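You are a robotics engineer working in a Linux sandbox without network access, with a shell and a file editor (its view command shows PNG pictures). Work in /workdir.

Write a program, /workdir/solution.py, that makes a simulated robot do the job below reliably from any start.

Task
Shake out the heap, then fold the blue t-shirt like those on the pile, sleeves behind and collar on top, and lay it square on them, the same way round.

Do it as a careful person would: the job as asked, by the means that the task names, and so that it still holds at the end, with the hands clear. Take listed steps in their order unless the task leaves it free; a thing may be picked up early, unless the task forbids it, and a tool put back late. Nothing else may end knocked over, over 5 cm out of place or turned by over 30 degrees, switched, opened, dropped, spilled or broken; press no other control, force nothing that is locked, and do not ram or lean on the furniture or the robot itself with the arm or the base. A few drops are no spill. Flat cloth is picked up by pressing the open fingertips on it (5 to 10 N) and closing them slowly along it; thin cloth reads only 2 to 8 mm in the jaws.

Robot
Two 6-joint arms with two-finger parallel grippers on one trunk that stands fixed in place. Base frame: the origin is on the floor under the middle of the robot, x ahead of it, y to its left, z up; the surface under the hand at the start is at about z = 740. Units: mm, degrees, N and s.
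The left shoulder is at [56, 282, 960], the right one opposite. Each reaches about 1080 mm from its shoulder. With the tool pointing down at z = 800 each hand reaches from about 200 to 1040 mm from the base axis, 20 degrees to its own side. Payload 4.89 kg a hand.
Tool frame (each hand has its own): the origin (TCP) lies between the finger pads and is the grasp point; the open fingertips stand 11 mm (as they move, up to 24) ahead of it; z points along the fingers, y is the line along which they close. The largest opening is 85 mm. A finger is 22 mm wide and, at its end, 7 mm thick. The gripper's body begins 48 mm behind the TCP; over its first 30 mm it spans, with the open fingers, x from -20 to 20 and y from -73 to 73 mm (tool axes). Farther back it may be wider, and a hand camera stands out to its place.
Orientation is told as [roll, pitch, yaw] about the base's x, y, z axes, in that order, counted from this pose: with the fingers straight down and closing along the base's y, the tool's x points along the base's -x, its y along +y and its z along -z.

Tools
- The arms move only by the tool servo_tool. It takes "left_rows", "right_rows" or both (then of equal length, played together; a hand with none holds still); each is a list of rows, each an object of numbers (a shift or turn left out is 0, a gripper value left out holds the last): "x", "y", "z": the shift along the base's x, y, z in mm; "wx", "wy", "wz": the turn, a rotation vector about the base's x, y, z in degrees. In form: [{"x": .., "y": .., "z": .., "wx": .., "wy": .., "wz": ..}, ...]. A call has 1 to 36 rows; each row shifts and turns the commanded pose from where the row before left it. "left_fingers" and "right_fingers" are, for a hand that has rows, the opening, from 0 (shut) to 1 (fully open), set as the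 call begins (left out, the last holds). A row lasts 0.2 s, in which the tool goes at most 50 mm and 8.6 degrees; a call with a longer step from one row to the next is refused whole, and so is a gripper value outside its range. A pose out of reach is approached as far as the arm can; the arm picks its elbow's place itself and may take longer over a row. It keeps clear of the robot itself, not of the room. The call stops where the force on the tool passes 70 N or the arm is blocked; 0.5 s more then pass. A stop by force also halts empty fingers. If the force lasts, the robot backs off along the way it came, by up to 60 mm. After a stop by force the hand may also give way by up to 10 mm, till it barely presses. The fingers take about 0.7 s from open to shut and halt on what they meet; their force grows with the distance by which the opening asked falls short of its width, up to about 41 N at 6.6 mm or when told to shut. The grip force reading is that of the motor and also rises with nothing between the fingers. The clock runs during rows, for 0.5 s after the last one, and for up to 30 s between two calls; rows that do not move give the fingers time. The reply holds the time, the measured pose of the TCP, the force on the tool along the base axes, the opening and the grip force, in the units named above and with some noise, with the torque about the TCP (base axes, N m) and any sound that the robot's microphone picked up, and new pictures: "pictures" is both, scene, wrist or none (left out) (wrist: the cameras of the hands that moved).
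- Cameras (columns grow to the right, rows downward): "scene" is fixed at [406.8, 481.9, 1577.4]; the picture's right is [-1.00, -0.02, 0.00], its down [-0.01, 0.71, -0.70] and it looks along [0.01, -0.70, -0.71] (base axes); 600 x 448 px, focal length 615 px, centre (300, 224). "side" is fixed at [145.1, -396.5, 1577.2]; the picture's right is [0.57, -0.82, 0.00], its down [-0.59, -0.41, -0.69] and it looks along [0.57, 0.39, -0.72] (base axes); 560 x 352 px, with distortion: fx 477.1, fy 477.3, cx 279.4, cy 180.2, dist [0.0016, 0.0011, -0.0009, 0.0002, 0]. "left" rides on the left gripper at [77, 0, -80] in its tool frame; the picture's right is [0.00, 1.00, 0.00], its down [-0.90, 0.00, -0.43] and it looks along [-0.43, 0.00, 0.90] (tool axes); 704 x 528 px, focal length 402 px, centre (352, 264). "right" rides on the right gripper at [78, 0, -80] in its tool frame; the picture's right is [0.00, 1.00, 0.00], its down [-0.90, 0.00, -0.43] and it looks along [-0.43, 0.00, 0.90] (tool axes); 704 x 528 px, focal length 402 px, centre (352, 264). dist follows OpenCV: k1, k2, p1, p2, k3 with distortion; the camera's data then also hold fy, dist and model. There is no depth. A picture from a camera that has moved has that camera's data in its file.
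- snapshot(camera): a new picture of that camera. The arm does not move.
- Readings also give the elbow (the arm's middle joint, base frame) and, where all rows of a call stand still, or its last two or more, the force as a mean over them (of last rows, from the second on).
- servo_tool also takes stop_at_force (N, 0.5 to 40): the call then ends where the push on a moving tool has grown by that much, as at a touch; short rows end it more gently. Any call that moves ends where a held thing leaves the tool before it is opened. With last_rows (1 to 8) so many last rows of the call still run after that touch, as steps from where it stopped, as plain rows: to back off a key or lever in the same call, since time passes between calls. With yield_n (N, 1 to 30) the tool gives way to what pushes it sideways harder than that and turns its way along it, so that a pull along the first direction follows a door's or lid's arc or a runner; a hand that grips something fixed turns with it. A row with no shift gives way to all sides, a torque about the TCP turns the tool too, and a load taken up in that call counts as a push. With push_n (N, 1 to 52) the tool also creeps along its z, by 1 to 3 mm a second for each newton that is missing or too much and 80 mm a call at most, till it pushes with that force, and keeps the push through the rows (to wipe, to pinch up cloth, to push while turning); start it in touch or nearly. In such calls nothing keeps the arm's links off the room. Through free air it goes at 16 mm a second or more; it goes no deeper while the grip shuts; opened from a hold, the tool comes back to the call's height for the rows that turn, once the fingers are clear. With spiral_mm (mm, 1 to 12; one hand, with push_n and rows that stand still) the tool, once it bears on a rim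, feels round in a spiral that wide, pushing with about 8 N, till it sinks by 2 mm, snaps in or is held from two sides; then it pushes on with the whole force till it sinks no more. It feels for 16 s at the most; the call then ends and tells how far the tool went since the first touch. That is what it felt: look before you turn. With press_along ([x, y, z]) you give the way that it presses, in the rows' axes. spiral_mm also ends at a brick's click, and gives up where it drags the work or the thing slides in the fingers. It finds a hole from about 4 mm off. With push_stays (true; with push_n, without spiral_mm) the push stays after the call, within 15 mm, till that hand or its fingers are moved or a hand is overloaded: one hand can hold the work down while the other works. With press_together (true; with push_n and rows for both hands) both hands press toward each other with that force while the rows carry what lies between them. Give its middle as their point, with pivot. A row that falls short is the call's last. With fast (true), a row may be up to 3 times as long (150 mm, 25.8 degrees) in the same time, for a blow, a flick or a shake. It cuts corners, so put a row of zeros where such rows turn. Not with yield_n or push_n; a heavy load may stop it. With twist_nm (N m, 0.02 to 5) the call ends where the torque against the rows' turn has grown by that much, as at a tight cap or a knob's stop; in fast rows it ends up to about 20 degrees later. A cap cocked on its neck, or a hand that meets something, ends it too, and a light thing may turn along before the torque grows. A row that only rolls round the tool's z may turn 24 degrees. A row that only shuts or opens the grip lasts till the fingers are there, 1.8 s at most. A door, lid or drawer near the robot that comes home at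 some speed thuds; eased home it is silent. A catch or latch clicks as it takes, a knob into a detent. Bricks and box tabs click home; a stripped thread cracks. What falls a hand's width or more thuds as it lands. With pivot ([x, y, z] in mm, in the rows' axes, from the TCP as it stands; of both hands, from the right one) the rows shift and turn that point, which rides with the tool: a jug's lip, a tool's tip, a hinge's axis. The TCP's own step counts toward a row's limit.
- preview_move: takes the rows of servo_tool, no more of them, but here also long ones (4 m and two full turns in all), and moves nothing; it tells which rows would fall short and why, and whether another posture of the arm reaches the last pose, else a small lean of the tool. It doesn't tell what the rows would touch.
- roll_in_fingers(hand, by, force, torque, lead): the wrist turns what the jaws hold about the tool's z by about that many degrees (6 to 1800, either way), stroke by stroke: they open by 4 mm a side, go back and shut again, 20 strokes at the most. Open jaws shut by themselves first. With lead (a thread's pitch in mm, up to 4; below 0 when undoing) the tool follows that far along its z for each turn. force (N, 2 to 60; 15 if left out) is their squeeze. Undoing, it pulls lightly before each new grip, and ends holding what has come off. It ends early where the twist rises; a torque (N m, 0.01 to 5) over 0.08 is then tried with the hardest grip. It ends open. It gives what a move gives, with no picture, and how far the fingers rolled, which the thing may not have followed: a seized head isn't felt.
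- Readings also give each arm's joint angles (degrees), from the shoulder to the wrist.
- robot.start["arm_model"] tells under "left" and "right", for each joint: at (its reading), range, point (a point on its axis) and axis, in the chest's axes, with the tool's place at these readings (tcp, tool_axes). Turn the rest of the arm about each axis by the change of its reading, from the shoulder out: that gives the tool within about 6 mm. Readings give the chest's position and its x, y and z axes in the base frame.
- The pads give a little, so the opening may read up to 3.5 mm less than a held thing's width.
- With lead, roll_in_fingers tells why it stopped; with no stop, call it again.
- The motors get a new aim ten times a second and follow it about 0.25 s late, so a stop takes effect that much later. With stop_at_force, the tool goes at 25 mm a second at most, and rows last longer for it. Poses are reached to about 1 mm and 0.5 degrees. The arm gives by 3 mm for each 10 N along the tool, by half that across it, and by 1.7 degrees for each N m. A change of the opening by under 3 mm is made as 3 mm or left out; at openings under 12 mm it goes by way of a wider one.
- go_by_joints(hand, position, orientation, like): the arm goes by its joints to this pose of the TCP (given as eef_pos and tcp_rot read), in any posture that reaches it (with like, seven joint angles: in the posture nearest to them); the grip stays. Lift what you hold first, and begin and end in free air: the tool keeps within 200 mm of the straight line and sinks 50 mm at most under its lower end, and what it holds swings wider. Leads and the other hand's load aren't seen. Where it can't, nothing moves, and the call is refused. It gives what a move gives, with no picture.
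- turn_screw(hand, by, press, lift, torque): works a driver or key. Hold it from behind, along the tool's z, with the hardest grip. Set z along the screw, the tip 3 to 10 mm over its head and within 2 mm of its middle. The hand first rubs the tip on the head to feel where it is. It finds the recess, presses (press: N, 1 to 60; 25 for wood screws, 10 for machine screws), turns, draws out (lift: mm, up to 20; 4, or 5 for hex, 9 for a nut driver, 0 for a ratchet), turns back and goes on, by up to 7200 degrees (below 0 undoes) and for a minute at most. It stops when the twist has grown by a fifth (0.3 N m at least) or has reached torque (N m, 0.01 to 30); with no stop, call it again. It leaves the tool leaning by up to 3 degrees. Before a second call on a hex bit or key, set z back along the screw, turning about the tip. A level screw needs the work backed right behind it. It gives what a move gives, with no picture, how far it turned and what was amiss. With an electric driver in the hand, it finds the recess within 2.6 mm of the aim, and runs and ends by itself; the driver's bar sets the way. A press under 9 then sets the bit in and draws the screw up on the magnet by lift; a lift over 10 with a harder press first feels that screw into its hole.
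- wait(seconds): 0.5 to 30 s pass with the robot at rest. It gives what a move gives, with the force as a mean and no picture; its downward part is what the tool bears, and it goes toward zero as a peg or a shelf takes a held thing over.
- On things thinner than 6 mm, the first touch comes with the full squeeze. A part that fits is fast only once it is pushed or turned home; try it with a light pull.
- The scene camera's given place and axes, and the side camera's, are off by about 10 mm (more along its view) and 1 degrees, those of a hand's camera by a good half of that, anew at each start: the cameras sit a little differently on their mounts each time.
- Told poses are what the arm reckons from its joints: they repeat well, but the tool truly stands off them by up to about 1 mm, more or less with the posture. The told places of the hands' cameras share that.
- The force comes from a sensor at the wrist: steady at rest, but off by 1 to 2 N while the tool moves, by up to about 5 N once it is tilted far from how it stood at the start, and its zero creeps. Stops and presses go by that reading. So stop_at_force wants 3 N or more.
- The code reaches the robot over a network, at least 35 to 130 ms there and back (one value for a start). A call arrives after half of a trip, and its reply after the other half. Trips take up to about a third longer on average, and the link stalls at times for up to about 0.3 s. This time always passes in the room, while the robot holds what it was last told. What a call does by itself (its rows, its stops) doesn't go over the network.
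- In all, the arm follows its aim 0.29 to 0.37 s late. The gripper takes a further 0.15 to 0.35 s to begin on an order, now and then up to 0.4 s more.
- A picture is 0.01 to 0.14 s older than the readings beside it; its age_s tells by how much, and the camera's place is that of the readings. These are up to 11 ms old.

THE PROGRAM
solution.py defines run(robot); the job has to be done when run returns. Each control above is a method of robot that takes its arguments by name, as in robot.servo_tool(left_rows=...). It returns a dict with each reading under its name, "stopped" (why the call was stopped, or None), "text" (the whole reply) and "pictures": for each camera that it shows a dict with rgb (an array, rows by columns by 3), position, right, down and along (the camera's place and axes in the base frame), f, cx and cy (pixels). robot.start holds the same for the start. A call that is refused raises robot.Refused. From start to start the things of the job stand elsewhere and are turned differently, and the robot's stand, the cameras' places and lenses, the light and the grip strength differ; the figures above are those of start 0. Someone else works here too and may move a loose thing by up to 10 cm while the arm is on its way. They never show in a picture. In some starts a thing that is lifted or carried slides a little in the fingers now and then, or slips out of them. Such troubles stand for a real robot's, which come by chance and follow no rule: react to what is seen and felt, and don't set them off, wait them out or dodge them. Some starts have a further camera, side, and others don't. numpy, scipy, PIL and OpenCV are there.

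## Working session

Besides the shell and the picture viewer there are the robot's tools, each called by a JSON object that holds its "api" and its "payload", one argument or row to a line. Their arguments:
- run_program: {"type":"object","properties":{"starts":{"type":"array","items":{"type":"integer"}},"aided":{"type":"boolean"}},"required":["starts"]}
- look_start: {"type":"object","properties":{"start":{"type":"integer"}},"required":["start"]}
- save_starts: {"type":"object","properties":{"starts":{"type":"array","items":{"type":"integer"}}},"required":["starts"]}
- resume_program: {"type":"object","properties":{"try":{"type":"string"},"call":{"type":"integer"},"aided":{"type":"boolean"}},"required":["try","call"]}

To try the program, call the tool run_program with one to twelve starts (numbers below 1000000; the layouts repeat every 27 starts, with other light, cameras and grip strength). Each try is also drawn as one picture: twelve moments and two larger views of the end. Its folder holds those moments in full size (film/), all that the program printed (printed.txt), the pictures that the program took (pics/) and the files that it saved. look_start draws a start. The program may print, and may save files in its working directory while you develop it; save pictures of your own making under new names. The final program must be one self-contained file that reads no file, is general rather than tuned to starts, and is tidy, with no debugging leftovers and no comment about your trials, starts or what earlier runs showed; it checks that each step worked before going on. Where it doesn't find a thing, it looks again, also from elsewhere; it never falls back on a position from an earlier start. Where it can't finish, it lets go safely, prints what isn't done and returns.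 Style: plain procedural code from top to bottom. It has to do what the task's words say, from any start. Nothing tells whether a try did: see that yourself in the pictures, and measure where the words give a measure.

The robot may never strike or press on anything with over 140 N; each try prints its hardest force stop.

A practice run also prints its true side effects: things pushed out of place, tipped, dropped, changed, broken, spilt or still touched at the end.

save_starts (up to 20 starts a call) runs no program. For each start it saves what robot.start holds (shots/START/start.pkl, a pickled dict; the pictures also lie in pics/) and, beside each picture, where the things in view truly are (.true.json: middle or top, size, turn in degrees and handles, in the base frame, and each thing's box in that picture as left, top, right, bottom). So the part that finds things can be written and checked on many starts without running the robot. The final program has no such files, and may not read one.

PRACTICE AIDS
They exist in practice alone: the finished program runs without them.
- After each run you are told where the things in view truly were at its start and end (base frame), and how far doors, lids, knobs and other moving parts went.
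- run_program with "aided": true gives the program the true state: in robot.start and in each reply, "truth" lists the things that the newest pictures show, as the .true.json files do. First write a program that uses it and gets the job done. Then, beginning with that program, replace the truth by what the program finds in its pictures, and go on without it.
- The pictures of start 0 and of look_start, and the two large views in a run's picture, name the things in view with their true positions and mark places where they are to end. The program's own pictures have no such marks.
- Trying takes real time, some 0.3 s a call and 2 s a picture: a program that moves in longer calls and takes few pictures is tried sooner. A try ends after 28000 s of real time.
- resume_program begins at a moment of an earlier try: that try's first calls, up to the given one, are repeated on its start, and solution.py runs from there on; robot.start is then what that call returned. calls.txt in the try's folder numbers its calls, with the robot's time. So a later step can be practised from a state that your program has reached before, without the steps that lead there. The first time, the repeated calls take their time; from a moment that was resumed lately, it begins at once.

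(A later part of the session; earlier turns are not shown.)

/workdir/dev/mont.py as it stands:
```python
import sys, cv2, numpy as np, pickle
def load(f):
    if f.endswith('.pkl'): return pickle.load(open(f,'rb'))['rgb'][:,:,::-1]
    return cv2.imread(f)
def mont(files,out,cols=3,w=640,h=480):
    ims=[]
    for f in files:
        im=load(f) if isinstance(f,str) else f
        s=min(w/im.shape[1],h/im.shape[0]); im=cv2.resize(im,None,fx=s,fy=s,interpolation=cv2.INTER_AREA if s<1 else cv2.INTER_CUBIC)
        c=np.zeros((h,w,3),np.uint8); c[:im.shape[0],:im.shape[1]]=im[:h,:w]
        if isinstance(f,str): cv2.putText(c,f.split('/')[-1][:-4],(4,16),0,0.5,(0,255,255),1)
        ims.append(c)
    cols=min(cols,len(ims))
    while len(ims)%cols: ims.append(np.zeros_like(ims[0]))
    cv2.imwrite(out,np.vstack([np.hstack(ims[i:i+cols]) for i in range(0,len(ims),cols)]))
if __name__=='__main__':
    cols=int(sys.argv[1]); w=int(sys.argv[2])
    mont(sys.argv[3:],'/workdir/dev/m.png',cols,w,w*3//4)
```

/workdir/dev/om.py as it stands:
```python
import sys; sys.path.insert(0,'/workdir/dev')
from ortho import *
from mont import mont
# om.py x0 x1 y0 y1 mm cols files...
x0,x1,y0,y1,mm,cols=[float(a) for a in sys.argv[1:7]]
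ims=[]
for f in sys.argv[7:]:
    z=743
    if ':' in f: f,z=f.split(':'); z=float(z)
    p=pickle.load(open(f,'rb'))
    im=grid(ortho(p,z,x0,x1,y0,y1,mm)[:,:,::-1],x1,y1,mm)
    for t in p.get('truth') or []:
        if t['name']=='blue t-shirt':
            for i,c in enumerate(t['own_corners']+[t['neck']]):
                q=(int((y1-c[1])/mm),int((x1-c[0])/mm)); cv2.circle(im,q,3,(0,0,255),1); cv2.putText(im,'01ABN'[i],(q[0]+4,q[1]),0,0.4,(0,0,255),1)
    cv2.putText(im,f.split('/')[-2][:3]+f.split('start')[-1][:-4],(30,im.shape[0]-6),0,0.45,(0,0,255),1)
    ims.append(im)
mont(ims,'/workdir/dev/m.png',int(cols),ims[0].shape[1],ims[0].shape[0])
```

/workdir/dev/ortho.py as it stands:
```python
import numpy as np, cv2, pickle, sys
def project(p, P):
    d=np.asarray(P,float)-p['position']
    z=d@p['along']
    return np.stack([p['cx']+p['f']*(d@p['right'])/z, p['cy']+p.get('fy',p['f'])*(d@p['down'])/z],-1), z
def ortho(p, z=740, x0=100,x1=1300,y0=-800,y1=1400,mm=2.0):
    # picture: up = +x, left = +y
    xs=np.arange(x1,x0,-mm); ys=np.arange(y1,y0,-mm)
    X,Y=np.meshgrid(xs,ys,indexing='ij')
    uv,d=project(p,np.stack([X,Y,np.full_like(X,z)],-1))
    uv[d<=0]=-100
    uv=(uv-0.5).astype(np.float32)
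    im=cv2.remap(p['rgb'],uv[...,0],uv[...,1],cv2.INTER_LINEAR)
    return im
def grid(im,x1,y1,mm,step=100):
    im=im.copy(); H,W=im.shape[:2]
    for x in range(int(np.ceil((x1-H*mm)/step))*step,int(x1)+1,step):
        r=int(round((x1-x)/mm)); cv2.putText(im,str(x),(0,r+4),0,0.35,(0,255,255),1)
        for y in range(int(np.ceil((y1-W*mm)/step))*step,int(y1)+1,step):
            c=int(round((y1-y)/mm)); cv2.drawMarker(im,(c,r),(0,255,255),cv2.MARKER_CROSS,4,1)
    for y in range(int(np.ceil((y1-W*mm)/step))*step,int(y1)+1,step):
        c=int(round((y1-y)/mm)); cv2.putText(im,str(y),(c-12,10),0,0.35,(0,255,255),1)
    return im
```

```bash
cd /workdir; ls; ls dev; tail -3 runs/025_start10/calls.txt; cat dev/base.py
```

```text
dev
pics
runs
shots
solution.py
start0
base.py
e1.py
e10.py
e11.py
e12.py
e13.py
e14.py
e15.py
e16.py
e17.py
e18.py
e19.py
e2.py
e20.py
e21.py
e3.py
e4.py
e5.py
e6.py
e7.py
e8.py
e9.py
lay.py
lg.py
m.png
m2.png
m3.png
mont.py
om.py
ortho.py
ov_left0.png
ov_left1.png
ov_right0.png
ov_right1.png
ov_scene0.png
ov_scene1.png
ov_side0.png
ov_side1.png
overview.py
63 149.5 s servo_tool
64 149.6 s snapshot
65 149.9 s snapshot
import time, pickle
import numpy as np
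import cv2
from scipy.spatial.transform import Rotation as Rot

HANDS = ("left", "right")
DOWN = np.diag([-1.0, 1.0, -1.0])
S = {}


def print(*a):
    with open("log.txt", "a") as f:
        f.write(" ".join(str(x) for x in a) + "\n")


def rpy(roll=0.0, pitch=0.0, yaw=0.0):
    return Rot.from_euler("xyz", [roll, pitch, yaw], degrees=True).as_matrix() @ DOWN


def pos(h):
    return np.array(S["r"][h + "_eef_pos"], float)


def rot(h):
    return rpy(*S["r"][h + "_tcp_rot"])


def note(r, tag=""):
    S["r"] = r
    S["n"] = S.get("n", 0) + 1
    print(S["n"], tag, "t=%.1f real=%.0f" % (r["time_s"], time.time() - S["t0"]), "stop:", r.get("stopped"))
    for h in HANDS:
        print("    ", h, r[h + "_eef_pos"], r[h + "_tcp_rot"], "F", r[h + "_contact_force"], "w", r[h + "_gripper_width"], r[h + "_finger_force"], r[h + "_joint angles"])
    for t in r.get("truth") or []:
        if t["name"] == "blue t-shirt":
            print("     truth", t)
    return r


def begin(robot):
    S.clear()
    S["robot"] = robot
    S["t0"] = time.time(); print("clock", time.time())
    note(robot.start, "start")


def rows_between(p0, R0, p1, R1, n):
    w = Rot.from_matrix(R1 @ R0.T).as_rotvec(degrees=True) / n
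    d = (np.asarray(p1, float) - p0) / n
    return [dict(x=float(d[0]), y=float(d[1]), z=float(d[2]), wx=float(w[0]), wy=float(w[1]), wz=float(w[2]))] * n


def path(left=None, right=None, step=45.0, turn=8.0, tag="", lf=None, rf=None, rest=0, **kw):
    """left/right: lists of (p, R) waypoints, of equal length."""
    goals = {h: g for h, g in (("left", left), ("right", right)) if g is not None}
    cur = {h: (pos(h), rot(h)) for h in goals}
    rows = {h: [] for h in goals}
    for i in range(len(next(iter(goals.values())))):
        nxt = {h: (np.asarray(g[i][0], float) if g[i][0] is not None else cur[h][0], g[i][1] if g[i][1] is not None else cur[h][1]) for h, g in goals.items()}
        n = 1
        for h in goals:
            a = np.degrees(Rot.from_matrix(nxt[h][1] @ cur[h][1].T).magnitude())
            n = max(n, int(np.ceil(np.linalg.norm(nxt[h][0] - cur[h][0]) / step)), int(np.ceil(a / turn)))
        for h in goals:
            rows[h] += rows_between(*cur[h], *nxt[h], n)
        cur = nxt
    for h in goals:
        rows[h] += [dict(x=0.0)] * rest
    total = len(next(iter(rows.values())))
    pics = kw.pop("pictures", None)
    for a in range(0, total, 36):
        args = {h + "_rows": rows[h][a:a + 36] for h in goals}
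        if lf is not None: args["left_fingers"] = lf
        if rf is not None: args["right_fingers"] = rf
        if pics and a + 36 >= total: args["pictures"] = pics
        r = note(S["robot"].servo_tool(**args, **kw), tag)
        if r["stopped"]:
            print(r["text"])
            break
    return r


def go(h, p=None, R=None, f=None, **kw):
    return path(**{h: [(p, R)], h[0] + "f": f}, **kw)


def snap(c, name=None):
    r = S["robot"].snapshot(camera=c)
    p = r["pictures"][c]
    S["k"] = S.get("k", 0) + 1
    pickle.dump(dict(p, truth=r.get("truth"), reading={k: v for k, v in S["r"].items() if k != "pictures"}), open("v_%s.pkl" % (name or "%02d_%s" % (S["k"], c)), "wb"))
    print("snap", c, name, "real=%.0f" % (time.time() - S["t0"]), [t for t in r.get("truth") or [] if t["name"] == "blue t-shirt"])
    return p


MIRROR = np.diag([1.0, -1.0, 1.0])


def ik(h, p, R):
    p = np.array(p, float)
    if h == "right":
        p, R = MIRROR @ p, MIRROR @ R @ MIRROR
    zt = R[:, 2]
    W = p - 242 * zt - [60, 420, 960]
    rr = W[0] ** 2 + W[1] ** 2 - 134 ** 2
    if rr < 1:
        return None
    r = np.sqrt(rr)
    phi = np.arctan2(W[1], W[0]) + np.arctan2(134, r)
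    u = np.array([np.cos(phi), np.sin(phi), 0]); v = np.array([-u[1], u[0], 0])
    a = np.cross(zt, v); a /= np.linalg.norm(a)
    r1, z1 = r - 100 * (a @ u), W[2] - 100 * a[2]
    D = np.hypot(r1, z1)
    c = np.clip((D * D - 425 ** 2 - 392 ** 2) / (2 * 425 * 392), -1, 1)
    q4 = np.arccos(c)
    q2 = np.arctan2(r1, z1) - np.arctan2(392 * np.sin(q4), 425 + 392 * np.cos(q4))
    q5 = q2 + q4 + np.pi / 2 - np.arctan2(a @ u, a[2])
    q6 = np.arccos(np.clip(-zt @ v, -1, 1))
    q7 = np.arctan2(np.cross(a, -R[:, 0]) @ -zt, a @ -R[:, 0])
    return np.degrees([-phi, q2, 0, q4, q5, q6, q7]).round(1), round(D)


def truth():
    for t in S["r"].get("truth") or S.get("truth") or []:
        if t["name"] == "blue t-shirt":
            return t


def fingers(h, f, rest=0, **kw):
    return note(S["robot"].servo_tool(**{h + "_rows": [dict(x=0.0)] * (1 + rest), h + "_fingers": f}, **kw), "fingers")


def pinch(h, xy, R, width=50, push=7, above=860, z0=790):
    go(h, [xy[0], xy[1], above], R, f=width / 85, tag="above")
    go(h, [xy[0], xy[1], z0], R, tag="down")
    go(h, [xy[0], xy[1], 745], R, stop_at_force=4, tag="touch")
    note(S["robot"].servo_tool(**{h + "_rows": [dict(x=0.0)] * 2}, push_n=push), "press")
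    note(S["robot"].servo_tool(**{h + "_rows": [dict(x=0.0)] * 2, h + "_fingers": 0.0}, push_n=push), "shut")


def see(c, name=None):
    r = S["robot"].snapshot(camera=c)
    S["truth"] = r.get("truth")
    S["r"].pop("truth", None)
    p = r["pictures"][c]
    S["k"] = S.get("k", 0) + 1
    pickle.dump(dict(p, truth=r.get("truth"), reading={k: v for k, v in S["r"].items() if k != "pictures"}), open("v_%s.pkl" % (name or "%02d_%s" % (S["k"], c)), "wb"))
    print("snap", c, name, "real=%.0f" % (time.time() - S["t0"]), [t for t in r.get("truth") or [] if t["name"] == "blue t-shirt"])
    return p


snap = see


def pinch2(L, R, width=50, push=7, above=860, z0=782):
    """L, R: (xy, rotation) or None"""
    g = {h: v for h, v in (("left", L), ("right", R)) if v is not None}
    f = {h[0] + "f": width / 85 for h in g}
    path(**{h: [([*v[0], above], v[1]), ([*v[0], z0], v[1])] for h, v in g.items()}, **f, tag="above")
    for h, v in g.items():
        go(h, [*v[0], 745], v[1], stop_at_force=4, tag="touch")
    note(S["robot"].servo_tool(**{h + "_rows": [dict(x=0.0)] * 2 for h in g}, **{h + "_fingers": 0.0 for h in g}, push_n=push), "shut")


def shake(amp=100.0, n=2, hands=HANDS, axis="z"):
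    rows = []
    for i in range(n):
        rows += [{axis: amp}, dict(z=0.0), {axis: -amp}, dict(z=0.0)]
    note(S["robot"].servo_tool(**{h + "_rows": rows for h in hands}, fast=True), "shake")


def park_look(xl=480, yl=250, xr=480, yr=-150, z=1350, name=None):
    L, Rr = pos("left"), pos("right")
    path(left=[(L + [0, 0, 100], None), ([xl, yl, z], rpy(0, 0, 0))], right=[(Rr + [0, 0, 100], None), ([xr, yr, z], rpy(0, 0, 0))], tag="park")
    path(left=[(None, None)], right=[(None, None)], lf=1.0, rf=1.0)
    snap("left", name and name + "_l"); snap("right", name and name + "_r")


def lean(yaw, deg, az):
    """tool down with this yaw, then leaned by deg so that it points toward azimuth az"""
    ax = np.array([np.sin(np.radians(az)), -np.cos(np.radians(az)), 0])
    return Rot.from_rotvec(ax * deg, degrees=True).as_matrix() @ rpy(0, 0, yaw)


def arc(a, b, h, R, n=6, z1=780, z0=768):
    a, b = np.array(a, float), np.array(b, float)
    out = []
    for i in range(1, n + 1):
        t = i / n
        s = 0.5 * t + 0.5 * (1 - np.cos(np.pi * t)) / 2
        p = a + (b - a) * s
        out.append(([p[0], p[1], z0 + (z1 - z0) * t + h * np.sin(np.pi * t)], R))
    return out


CAM = np.array([[0.0, 1.0, 0.0], [-0.9, 0.0, -0.43], [-0.43, 0.0, 0.9]]).T
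CAM /= np.linalg.norm(CAM, axis=0)


def aim(eye, at, down=(1, 0, 0)):
    """TCP pose that puts the hand camera at eye, looking at 'at'"""
    a = np.asarray(at, float) - eye; a /= np.linalg.norm(a)
    d = np.asarray(down, float) - a * (a @ down); d /= np.linalg.norm(d)
    R = np.stack([np.cross(d, a), d, a], 1) @ CAM.T
    return np.asarray(eye, float) - R @ [77, 0, -80], R


def span(h, p, R):
    s = ik(h, p, R)
    return 9999 if s is None else s[1]


def reach(h, p, R, limit=800):
    """lean the tool outward just enough"""
    base = np.array([60, 420 if h == "left" else -420])
    az = np.degrees(np.arctan2(p[1] - base[1], p[0] - base[0]))
    ax = np.array([np.sin(np.radians(az)), -np.cos(np.radians(az)), 0])
    for d in range(0, 91, 2):
        Q = Rot.from_rotvec(ax * d, degrees=True).as_matrix() @ R
        if span(h, p, Q) <= limit:
            return np.array(p, float), Q
    print("OUT OF REACH", h, p)
    return np.array(p, float), Q


def both(L, Rr, **kw):
    return path(left=[reach("left", p, R) for p, R in L], right=[reach("right", p, R) for p, R in Rr], **kw)
```

```bash
cd /workdir; cat dev/e21.py; echo ------; cat dev/e19.py; echo -----; cat dev/e20.py; python3 dev/om.py 380 950 -450 420 1.3 2 runs/025_start10/v_a_r.pkl runs/025_start10/v_b_r.pkl
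```

```text
def Ry(t): return Rot.from_rotvec([0, -t, 0], degrees=True).as_matrix()
def tuck(P_up, P_down, out, stretch=6):
    L, Rr = pos("left"), pos("right")
    L[1] += stretch; Rr[1] -= stretch
    V = rpy(0, 0, -90)
    both([([L[0] + a, L[1], b], V) for a, b in P_up], [([Rr[0] + a, Rr[1], b], V) for a, b in P_up], tag="up", step=35, rest=2)
    both([([L[0] + a, L[1], b], Ry(t) @ V) for a, b, t in P_down], [([Rr[0] + a, Rr[1], b], Ry(t) @ V) for a, b, t in P_down], tag="down", step=25)
    path(left=[(None, None)], right=[(None, None)], lf=0.25, rf=0.25, rest=1)
    L, Rr = pos("left"), pos("right")
    path(left=[(L + [out, 0, 30], None)], right=[(Rr + [out, 0, 30], None)], step=25)
def run(robot):
    begin(robot)
    pinch2(([473, 358], rpy(0, 0, -40)), ([842, -104], rpy(0, 0, -36)), width=44, push=8)
    V = rpy(0, 0, -90); W = rpy(0, 0, -80)
    path(left=[([500, 330, 1000], rpy(0, 0, -55)), ([500, 210, 1310], W)],
         right=[([780, -150, 1000], rpy(0, 0, -55)), ([400, -330, 1310], W)], tag="lift")
    path(left=[([510, 265, 1310], None)], right=[([390, -385, 1310], None)], tag="stretch", stop_at_force=3)
    L, Rr = pos("left"), pos("right")
    path(left=[(L - [0, 4, 0], None)], right=[(Rr + [0, 4, 0], None)])
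    shake(-60.0, 2)
    d = pos("left") - pos("right"); d[2] = 0
    P = [np.array(p, float) for p in ([320, -345, 1280], [360, -345, 1190], [750, -345, 790], [770, -345, 772])]
    path(left=[(p + d, W) for p in P], right=[(p, W) for p in P], tag="lay", step=35)
    fingers("left", 0.6)
    go("left", pos("left") + [0, 0, 100])
    go("left", [600, 200, 1200], rpy(0, 0, 0))
    snap("left", "f")
    t = truth()
    C, D = np.array(t["own_corners"][1]), np.array(t["own_corners"][0])
    H = (C + D) / 2 + (D - C) / np.linalg.norm(D - C) * 112
    pinch2(([H[0], H[1] - 24], V), None, width=44, above=830, push=8)
    go("right", None, V)
    tuck([(0, 800), (-120, 930), (-310, 1035)], [(-5, 785, 0), (25, 772, 0)], 25)
    park_look(name="a")
    t = truth()
    C, N = np.array(t["own_corners"][1]), np.array(t["neck"])
    pinch2(([C[0] + 118, C[1] - 24], V), ([N[0] + 11 - 118, N[1] + 20], V), width=44, push=8)
    tuck([(5, 800), (55, 900), (130, 965), (265, 990)], [(5, 787, 25), (-18, 770, 35)], -35)
    park_look(name="b")
------
def run(robot):
    begin(robot)
    V0 = rpy(0, 0, 0)
    path(left=[([812, 50, 1000], V0)], right=[([585, -100, 1000], V0)], tag="pre")
    pinch2(([806, -24], V0), ([608, -24], V0), width=80, z0=790, push=16)
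    c = np.array([707, -24]); r = 99 + 3
    def pair(c, yaw, z, tilt=0):
        u = np.array([np.cos(np.radians(yaw)), np.sin(np.radians(yaw))])
        R = lean(yaw, tilt, yaw - 90)
        return ([*(c + r * u), z], R), ([*(c - r * u), z], R)
    def mv(W, **kw):
        both([w[0] for w in W], [w[1] for w in W], **kw)
    mv([pair(c, 0, 800), pair(c + [0, -70], 0, 900), pair(c + [0, -150], 0, 1000)], tag="lift", step=30)
    snap("scene")
    mv([pair(c + [0, -210], 0, 1080), pair(c + [-10, -230], 0, 1150)], tag="lift", step=30)
    snap("scene")
    mv([pair(c + [-10, -210], 30, 1150), pair(c + [0, -180], 60, 1150, 10), pair(c + [60, -160], 90, 1150, 25)], tag="turn", step=35, turn=6)
    snap("scene"); snap("side")
    y = -180
    mv([pair(np.array([900, y]), 90, 1160, 55), pair(np.array([900, y]), 90, 1110, 55), pair(np.array([620, y]), 90, 815, 40), pair(np.array([560, y]), 90, 768, 40)], tag="lay", step=30)
    snap("scene")
    path(left=[(None, None)], right=[(None, None)], lf=0.25, rf=0.25, rest=1)
    L, Rr = pos("left"), pos("right")
    path(left=[(L + [-50, 0, 45], None)], right=[(Rr + [-50, 0, 45], None)], step=25)
    park_look(xl=520, yl=200, xr=560, yr=-200, z=1250, name="a")
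-----
def run(robot):
    begin(robot)
    y = -198; r = 72
    def tool(s, tilt, out=12):
        return Rot.from_rotvec([0, -tilt, 0], degrees=True).as_matrix() @ Rot.from_rotvec([-s * out, 0, 0], degrees=True).as_matrix() @ rpy(0, 0, -90 * s)
    def mv(W, **kw):
        both([([x, y + r, z], tool(1, t)) for x, z, t in W], [([x, y - r, z], tool(-1, t)) for x, z, t in W], **kw)
    path(left=[([560, 50, 1000], tool(1, 0))], right=[([560, -330, 1000], tool(-1, 0))], tag="pre")
    pinch2(([560, y + r], tool(1, 0)), ([560, y - r], tool(-1, 0)), width=56, z0=795, push=12)
    snap("scene")
    r += 2
    mv([(560, 800, 0), (680, 960, 10), (820, 1130, 30), (880, 1150, 45)], tag="lift", step=30, rest=3)
    snap("scene"); snap("side")
    mv([(900, 1115, 45), (620, 815, 40), (560, 770, 40)], tag="lay", step=30)
    snap("scene")
    path(left=[(None, None)], right=[(None, None)], lf=0.25, rf=0.25, rest=1)
    L, Rr = pos("left"), pos("right")
    path(left=[(L + [-50, 0, 45], None)], right=[(Rr + [-50, 0, 45], None)], step=25)
    park_look(xl=520, yl=200, xr=560, yr=-200, z=1250, name="a")
```

View /workdir/dev/m.png

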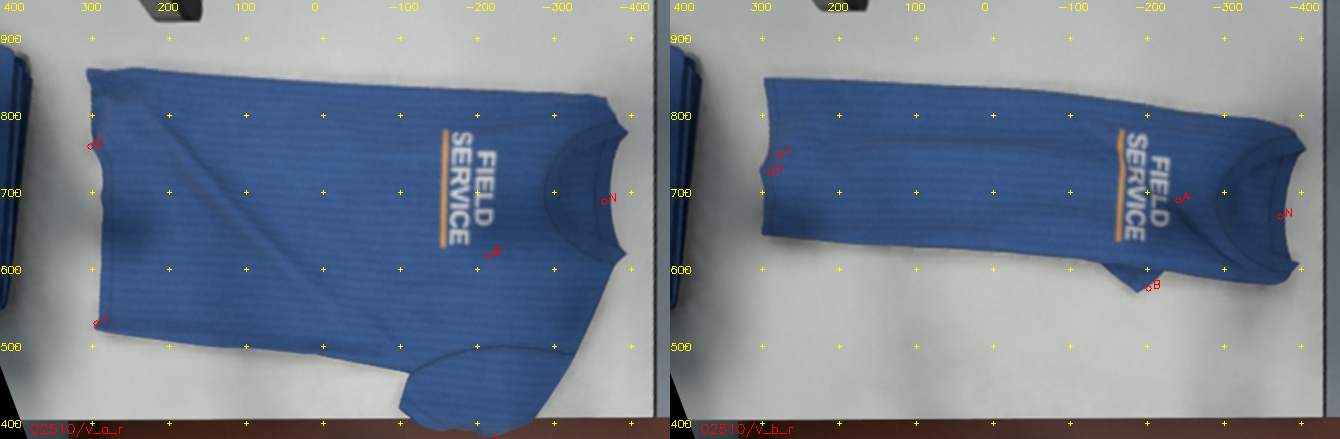

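```bash
cd /workdir; ls runs; for i in 8 9 10 11 14 15 16 18; do echo "--- e$i"; cat dev/e$i.py; done
```

```text
002_start1
004_start0
005_start1
005_start10
005_start11
005_start12
005_start2
005_start3
005_start4
005_start5
005_start6
005_start7
005_start8
005_start9
006_start13
006_start14
006_start15
006_start16
006_start17
006_start18
006_start19
006_start20
006_start21
006_start23
006_start25
006_start26
007_start10
008_start10
009_start10
010_start10
011_start10
012_start10
013_start10
014_start10
015_start10
016_start0
017_start10
018_start10
019_start10
020_start10
021_start10
022_start10
023_start10
024_start10
025_start10
--- e8
def run(robot):
    begin(robot)
    V0 = rpy(0, 0, 0)
    path(left=[([480, 100, 1100], V0)], right=[([718, -350, 1000], V0)], tag="pre")
    pinch2(([484, -322], V0), ([718, -348], V0))
    snap("side")
    def T(d, az=0): return lean(-90, d, az)
    path(left=[([484, -300, 850], V0), ([500, -120, 1020], rpy(0, 0, -30)), ([600, 80, 1220], lean(-65, 15, 0)), ([700, 200, 1420], T(45))],
         right=[([718, -326, 850], V0), ([700, -240, 1020], rpy(0, 0, -30)), ([700, -132, 1220], lean(-65, 15, 0)), ([700, -34, 1420], T(45))], tag="lift", step=35)
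    snap("scene"); snap("side")
    yl, yr = 274, 40
    path(left=[([900, yl, 1390], T(70, -10)), ([900, yl, 1350], T(70, -10)), ([560, yl, 1060], T(10)), ([560, yl, 1060], T(10))],
         right=[([900, yr, 1390], T(70, 20)), ([900, yr, 1350], T(70, 20)), ([560, yr, 1060], T(10)), ([560, yr, 1060], T(10))], tag="lay1", step=30)
    snap("scene"); snap("side")
    path(left=[([700, yl, 960], T(10)), ([820, yl, 830], T(10)), ([860, yl, 785], T(10))],
         right=[([700, yr, 960], T(15, 20)), ([820, yr, 830], T(15, 20)), ([860, yr, 785], T(15, 20))], tag="lay2", step=25)
    path(left=[(None, None)], right=[(None, None)], lf=0.4, rf=0.4, rest=1)
    park_look(xl=520, yl=300, xr=520, yr=-50, z=1300, name="a")
--- e9
def run(robot):
    begin(robot)
    V0 = rpy(0, 0, 0)
    path(left=[([480, 100, 1100], V0)], right=[([725, -100, 1000], V0)], tag="pre")
    pinch2(([478, -48], V0), ([728, -62], V0), z0=800)
    snap("scene")
    def T(d, az=0): return lean(-90, d, az)
    path(left=[([478, -100, 870], V0), ([500, -80, 1020], rpy(0, 0, -15)), ([600, 40, 1180], lean(-55, 10, 0)), ([750, 200, 1180], T(20))],
         right=[([728, -114, 870], V0), ([740, -150, 1020], rpy(0, 0, -15)), ([740, -168, 1180], lean(-55, 10, 0)), ([750, -52, 1180], T(20))], tag="lift", step=35)
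    snap("scene"); snap("side")
    yl, yr = 292, 40
    path(left=[([930, yl, 1170], T(45, -10)), ([930, yl, 1130], T(45, -10)), ([650, yl, 850], T(10)), ([570, yl, 790], T(0))],
         right=[([930, yr, 1170], T(45, 20)), ([930, yr, 1130], T(45, 20)), ([650, yr, 850], T(10)), ([570, yr, 790], T(0))], tag="lay1", step=30)
    snap("scene")
    path(left=[(None, None)], right=[(None, None)], lf=0.5, rf=0.5, rest=1)
    park_look(xl=520, yl=300, xr=520, yr=-50, z=1300, name="a")
--- e10
def run(robot):
    begin(robot)
    V0 = rpy(0, 0, 0)
    p, R = aim([560, -120, 1150], [760, 330, 700], (0.3, 1, 0.3))
    go("right", p, R)
    pinch2(([700, 298], V0), None, z0=800)
    snap("right")
    go("left", [700, 310, 830], V0, step=20)
    snap("right")
    go("left", [702, 420, 830], V0, step=20)
    snap("right")
    go("left", [706, 520, 825], V0, step=20)
    snap("right")
    go("left", [712, 628, 820], V0, step=20)
    snap("right")
    go("left", [712, 632, 808], V0, step=20, stop_at_force=3)
    fingers("left", 0.5)
    path(left=[([712, 632, 900], None), ([600, 430, 1250], V0)])
    fingers("left", 1.0)
    snap("left", "a"); snap("right")
--- e11
def run(robot):
    begin(robot)
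    V = rpy(0, 0, -90)
    go("left", [600, 430, 1250], rpy(0, 0, 0))
    snap("left", "a")
    print(S["truth"])
    go("left", [515, 520, 900], V, f=0.0)
    go("left", [515, 520, 772], V)
    go("left", [600, 520, 772], V, stop_at_force=20)
    go("left", [515, 520, 772], V)
    path(left=[([515, 520, 900], V), ([600, 430, 1250], rpy(0, 0, 0))], lf=1.0)
    snap("left", "b")
    print(S["truth"])
--- e14
def tuck(dx, h, end, stretch=5):
    L, Rr = pos("left"), pos("right")
    L[1] += stretch; Rr[1] -= stretch
    z = 768
    P = [(0, 790), (dx * 0.5, z + h * 0.56), (dx, z + h), (dx, z + h)]
    path(left=[([L[0] + a, L[1], b], None) for a, b in P], right=[([Rr[0] + a, Rr[1], b], None) for a, b in P], tag="up", step=35)
    snap("scene"); snap("side")
    P = [(dx * 0.5, z + h * 0.42), (end - dx * 0.1 * -1, z + 12), (end, z + 5)]
    path(left=[([L[0] + a, L[1], b], None) for a, b in P], right=[([Rr[0] + a, Rr[1], b], None) for a, b in P], tag="down", step=25)
    path(left=[(None, None)], right=[(None, None)], lf=0.35, rf=0.35, rest=1)
def run(robot):
    begin(robot)
    V = rpy(0, 0, -90)
    fingers("left", 0.47)
    go("left", pos("left") + [0, 0, 60])
    pinch2(([812, 276], V), None, width=40, above=830)
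    go("right", None, V)
    tuck(-225, 225, 0)
    park_look(name="a")
    t = truth()
    C, N = np.array(t["own_corners"][1]), np.array(t["neck"])
    pinch2(([C[0] + 106, C[1] - 22], V), ([N[0] + 5 - 132, N[1] + 20], V), width=40)
    tuck(225, 225, 0)
    park_look(name="b")
--- e15
def run(robot):
    begin(robot)
    V0 = rpy(0, 0, 0)
    path(left=[([812, 50, 1050], V0)], right=[([585, -100, 1050], V0)], tag="pre")
    pinch2(([810, -37], V0), ([592, -37], V0), width=40, z0=790)
    c = np.array([701, -37]); r = 109 + 6
    def pair(c, yaw, z, tilt=0):
        u = np.array([np.cos(np.radians(yaw)), np.sin(np.radians(yaw))])
        R = lean(yaw, tilt, yaw - 90)
        return ([*(c + r * u), z], R), ([*(c - r * u), z], R)
    W = [pair(c, 0, 800), pair(c, 0, 1170), pair(c, 30, 1170), pair(c, 60, 1170, 10), pair(c + [60, -60], 90, 1170, 25)]
    path(left=[w[0] for w in W], right=[w[1] for w in W], tag="lift", step=35)
    snap("scene"); snap("side")
    y = -200
    W = [pair(np.array([900, y]), 90, 1160, 60), pair(np.array([900, y]), 90, 1100, 55), pair(np.array([620, y]), 90, 815, 35), pair(np.array([550, y]), 90, 770, 35)]
    path(left=[w[0] for w in W], right=[w[1] for w in W], tag="lay", step=30)
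    snap("scene")
    path(left=[(None, None)], right=[(None, None)], lf=0.3, rf=0.3, rest=1)
    L, Rr = pos("left"), pos("right")
    path(left=[(L + [-45, 0, 35], None)], right=[(Rr + [-45, 0, 35], None)], step=25)
    park_look(xl=520, yl=200, xr=520, yr=-230, z=1250, name="a")
--- e16
def run(robot):
    begin(robot)
    for (x, y, yaw, w, push) in [(577, -230, 0, 45, 7), (590, -90, 0, 65, 10), (590, 50, -90, 45, 7), (580, 190, -45, 45, 7)]:
        R = rpy(0, 0, yaw)
        go("left", *aim([430, y + 330, 930], [640, y - 80, 720], (0.3, -1, 0.5)))
        pinch2(None, ([x, y], R), width=w, push=push, z0=790)
        go("right", [x + 10, y, 840], R, step=20)
        snap("left")
        go("right", [x, y, 775], R, step=20)
        fingers("right", w / 85)
        go("right", [x, y, 900], R)
--- e18
def run(robot):
    begin(robot)
    V0 = rpy(0, 0, 0)
    path(left=[([812, 50, 1000], V0)], right=[([585, -100, 1000], V0)], tag="pre")
    pinch2(([832, -24], V0), ([582, -24], V0), width=65, z0=790, push=10)
    c = np.array([707, -24]); r = 125 + 4
    def pair(c, yaw, z, tilt=0):
        u = np.array([np.cos(np.radians(yaw)), np.sin(np.radians(yaw))])
        R = lean(yaw, tilt, yaw - 90)
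        return ([*(c + r * u), z], R), ([*(c - r * u), z], R)
    def mv(W, **kw):
        both([w[0] for w in W], [w[1] for w in W], **kw)
    mv([pair(c, 0, 800), pair(c, 0, 900), pair(c, 0, 1000)], tag="lift", step=30)
    snap("scene")
    mv([pair(c, 0, 1080), pair(c + [-20, 10], 0, 1160)], tag="lift", step=30)
    snap("scene")
    mv([pair(c + [-20, 10], 30, 1160), pair(c, 60, 1160, 10), pair(c + [60, -60], 90, 1160, 25)], tag="turn", step=35, turn=6)
    snap("scene"); snap("side")
    y = -180
    mv([pair(np.array([900, y]), 90, 1160, 55), pair(np.array([900, y]), 90, 1110, 55), pair(np.array([620, y]), 90, 815, 40), pair(np.array([560, y]), 90, 768, 40)], tag="lay", step=30)
    snap("scene")
    path(left=[(None, None)], right=[(None, None)], lf=0.25, rf=0.25, rest=1)
    L, Rr = pos("left"), pos("right")
    path(left=[(L + [-50, 0, 45], None)], right=[(Rr + [-50, 0, 45], None)], step=25)
    park_look(xl=520, yl=200, xr=560, yr=-200, z=1250, name="a")
```

```bash
cd /workdir; ls runs/012_start10 runs/012_start10/pics runs/023_start10 runs/023_start10/pics runs/013_start10; cat dev/om.py; cat dev/ortho.py; cat dev/mont.py
```

```text
runs/012_start10:
calls.txt
film
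film.png
log.txt
pics
printed.txt
solution.py
v_01_side.pkl
v_02_scene.pkl
v_03_side.pkl
v_04_scene.pkl
v_05_side.pkl
v_a_l.pkl
v_a_r.pkl

runs/012_start10/pics:
083_right.json
083_right.png
091_side.json
091_side.png
093_scene.json
093_scene.png
094_side.json
094_side.png
096_scene.json
096_scene.png
097_side.json
097_side.png
103_left.json
103_left.png
104_right.json
104_right.png

runs/013_start10:
calls.txt
film
film.png
log.txt
pics
printed.txt
solution.py
v_01_scene.pkl
v_02_scene.pkl
v_03_side.pkl
v_04_scene.pkl
v_a_l.pkl
v_a_r.pkl

runs/023_start10:
calls.txt
film
film.png
log.txt
pics
printed.txt
solution.py
v_01_scene.pkl
v_02_scene.pkl
v_03_scene.pkl
v_04_side.pkl
v_05_scene.pkl
v_a_l.pkl
v_a_r.pkl

runs/023_start10/pics:
096_right.json
096_right.png
105_scene.json
105_scene.png
107_scene.json
107_scene.png
109_scene.json
109_scene.png
110_side.json
110_side.png
112_scene.json
112_scene.png
118_left.json
118_left.png
119_right.json
119_right.png
import sys; sys.path.insert(0,'/workdir/dev')
from ortho import *
from mont import mont
# om.py x0 x1 y0 y1 mm cols files...
x0,x1,y0,y1,mm,cols=[float(a) for a in sys.argv[1:7]]
ims=[]
for f in sys.argv[7:]:
    z=743
    if ':' in f: f,z=f.split(':'); z=float(z)
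    p=pickle.load(open(f,'rb'))
    im=grid(ortho(p,z,x0,x1,y0,y1,mm)[:,:,::-1],x1,y1,mm)
    for t in p.get('truth') or []:
        if t['name']=='blue t-shirt':
            for i,c in enumerate(t['own_corners']+[t['neck']]):
                q=(int((y1-c[1])/mm),int((x1-c[0])/mm)); cv2.circle(im,q,3,(0,0,255),1); cv2.putText(im,'01ABN'[i],(q[0]+4,q[1]),0,0.4,(0,0,255),1)
    cv2.putText(im,f.split('/')[-2][:3]+f.split('start')[-1][:-4],(30,im.shape[0]-6),0,0.45,(0,0,255),1)
    ims.append(im)
mont(ims,'/workdir/dev/m.png',int(cols),ims[0].shape[1],ims[0].shape[0])
import numpy as np, cv2, pickle, sys
def project(p, P):
    d=np.asarray(P,float)-p['position']
    z=d@p['along']
    return np.stack([p['cx']+p['f']*(d@p['right'])/z, p['cy']+p.get('fy',p['f'])*(d@p['down'])/z],-1), z
def ortho(p, z=740, x0=100,x1=1300,y0=-800,y1=1400,mm=2.0):
    # picture: up = +x, left = +y
    xs=np.arange(x1,x0,-mm); ys=np.arange(y1,y0,-mm)
    X,Y=np.meshgrid(xs,ys,indexing='ij')
    uv,d=project(p,np.stack([X,Y,np.full_like(X,z)],-1))
    uv[d<=0]=-100
    uv=(uv-0.5).astype(np.float32)
    im=cv2.remap(p['rgb'],uv[...,0],uv[...,1],cv2.INTER_LINEAR)
    return im
def grid(im,x1,y1,mm,step=100):
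    im=im.copy(); H,W=im.shape[:2]
    for x in range(int(np.ceil((x1-H*mm)/step))*step,int(x1)+1,step):
        r=int(round((x1-x)/mm)); cv2.putText(im,str(x),(0,r+4),0,0.35,(0,255,255),1)
        for y in range(int(np.ceil((y1-W*mm)/step))*step,int(y1)+1,step):
            c=int(round((y1-y)/mm)); cv2.drawMarker(im,(c,r),(0,255,255),cv2.MARKER_CROSS,4,1)
    for y in range(int(np.ceil((y1-W*mm)/step))*step,int(y1)+1,step):
        c=int(round((y1-y)/mm)); cv2.putText(im,str(y),(c-12,10),0,0.35,(0,255,255),1)
    return im
import sys, cv2, numpy as np, pickle
def load(f):
    if f.endswith('.pkl'): return pickle.load(open(f,'rb'))['rgb'][:,:,::-1]
    return cv2.imread(f)
def mont(files,out,cols=3,w=640,h=480):
    ims=[]
    for f in files:
        im=load(f) if isinstance(f,str) else f
        s=min(w/im.shape[1],h/im.shape[0]); im=cv2.resize(im,None,fx=s,fy=s,interpolation=cv2.INTER_AREA if s<1 else cv2.INTER_CUBIC)
        c=np.zeros((h,w,3),np.uint8); c[:im.shape[0],:im.shape[1]]=im[:h,:w]
        if isinstance(f,str): cv2.putText(c,f.split('/')[-1][:-4],(4,16),0,0.5,(0,255,255),1)
        ims.append(c)
    cols=min(cols,len(ims))
    while len(ims)%cols: ims.append(np.zeros_like(ims[0]))
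    cv2.imwrite(out,np.vstack([np.hstack(ims[i:i+cols]) for i in range(0,len(ims),cols)]))
if __name__=='__main__':
    cols=int(sys.argv[1]); w=int(sys.argv[2])
    mont(sys.argv[3:],'/workdir/dev/m.png',cols,w,w*3//4)
```

```bash
cd /workdir; python3 dev/om.py 400 1000 -420 420 1.6 3 runs/012_start10/v_a_l.pkl:750 runs/013_start10/v_a_l.pkl:750 runs/023_start10/v_a_r.pkl:750 runs/021_start10/v_b_r.pkl runs/022_start10/v_a_r.pkl:750 runs/024_start10/v_a_r.pkl:750; cp dev/m.png dev/m2.png; python3 dev/mont.py 3 600 runs/012_start10/v_02_scene.pkl runs/012_start10/v_03_side.pkl runs/012_start10/v_04_scene.pkl runs/023_start10/v_01_scene.pkl runs/023_start10/v_02_scene.pkl runs/023_start10/v_03_scene.pkl
```

```text
(no output)
```

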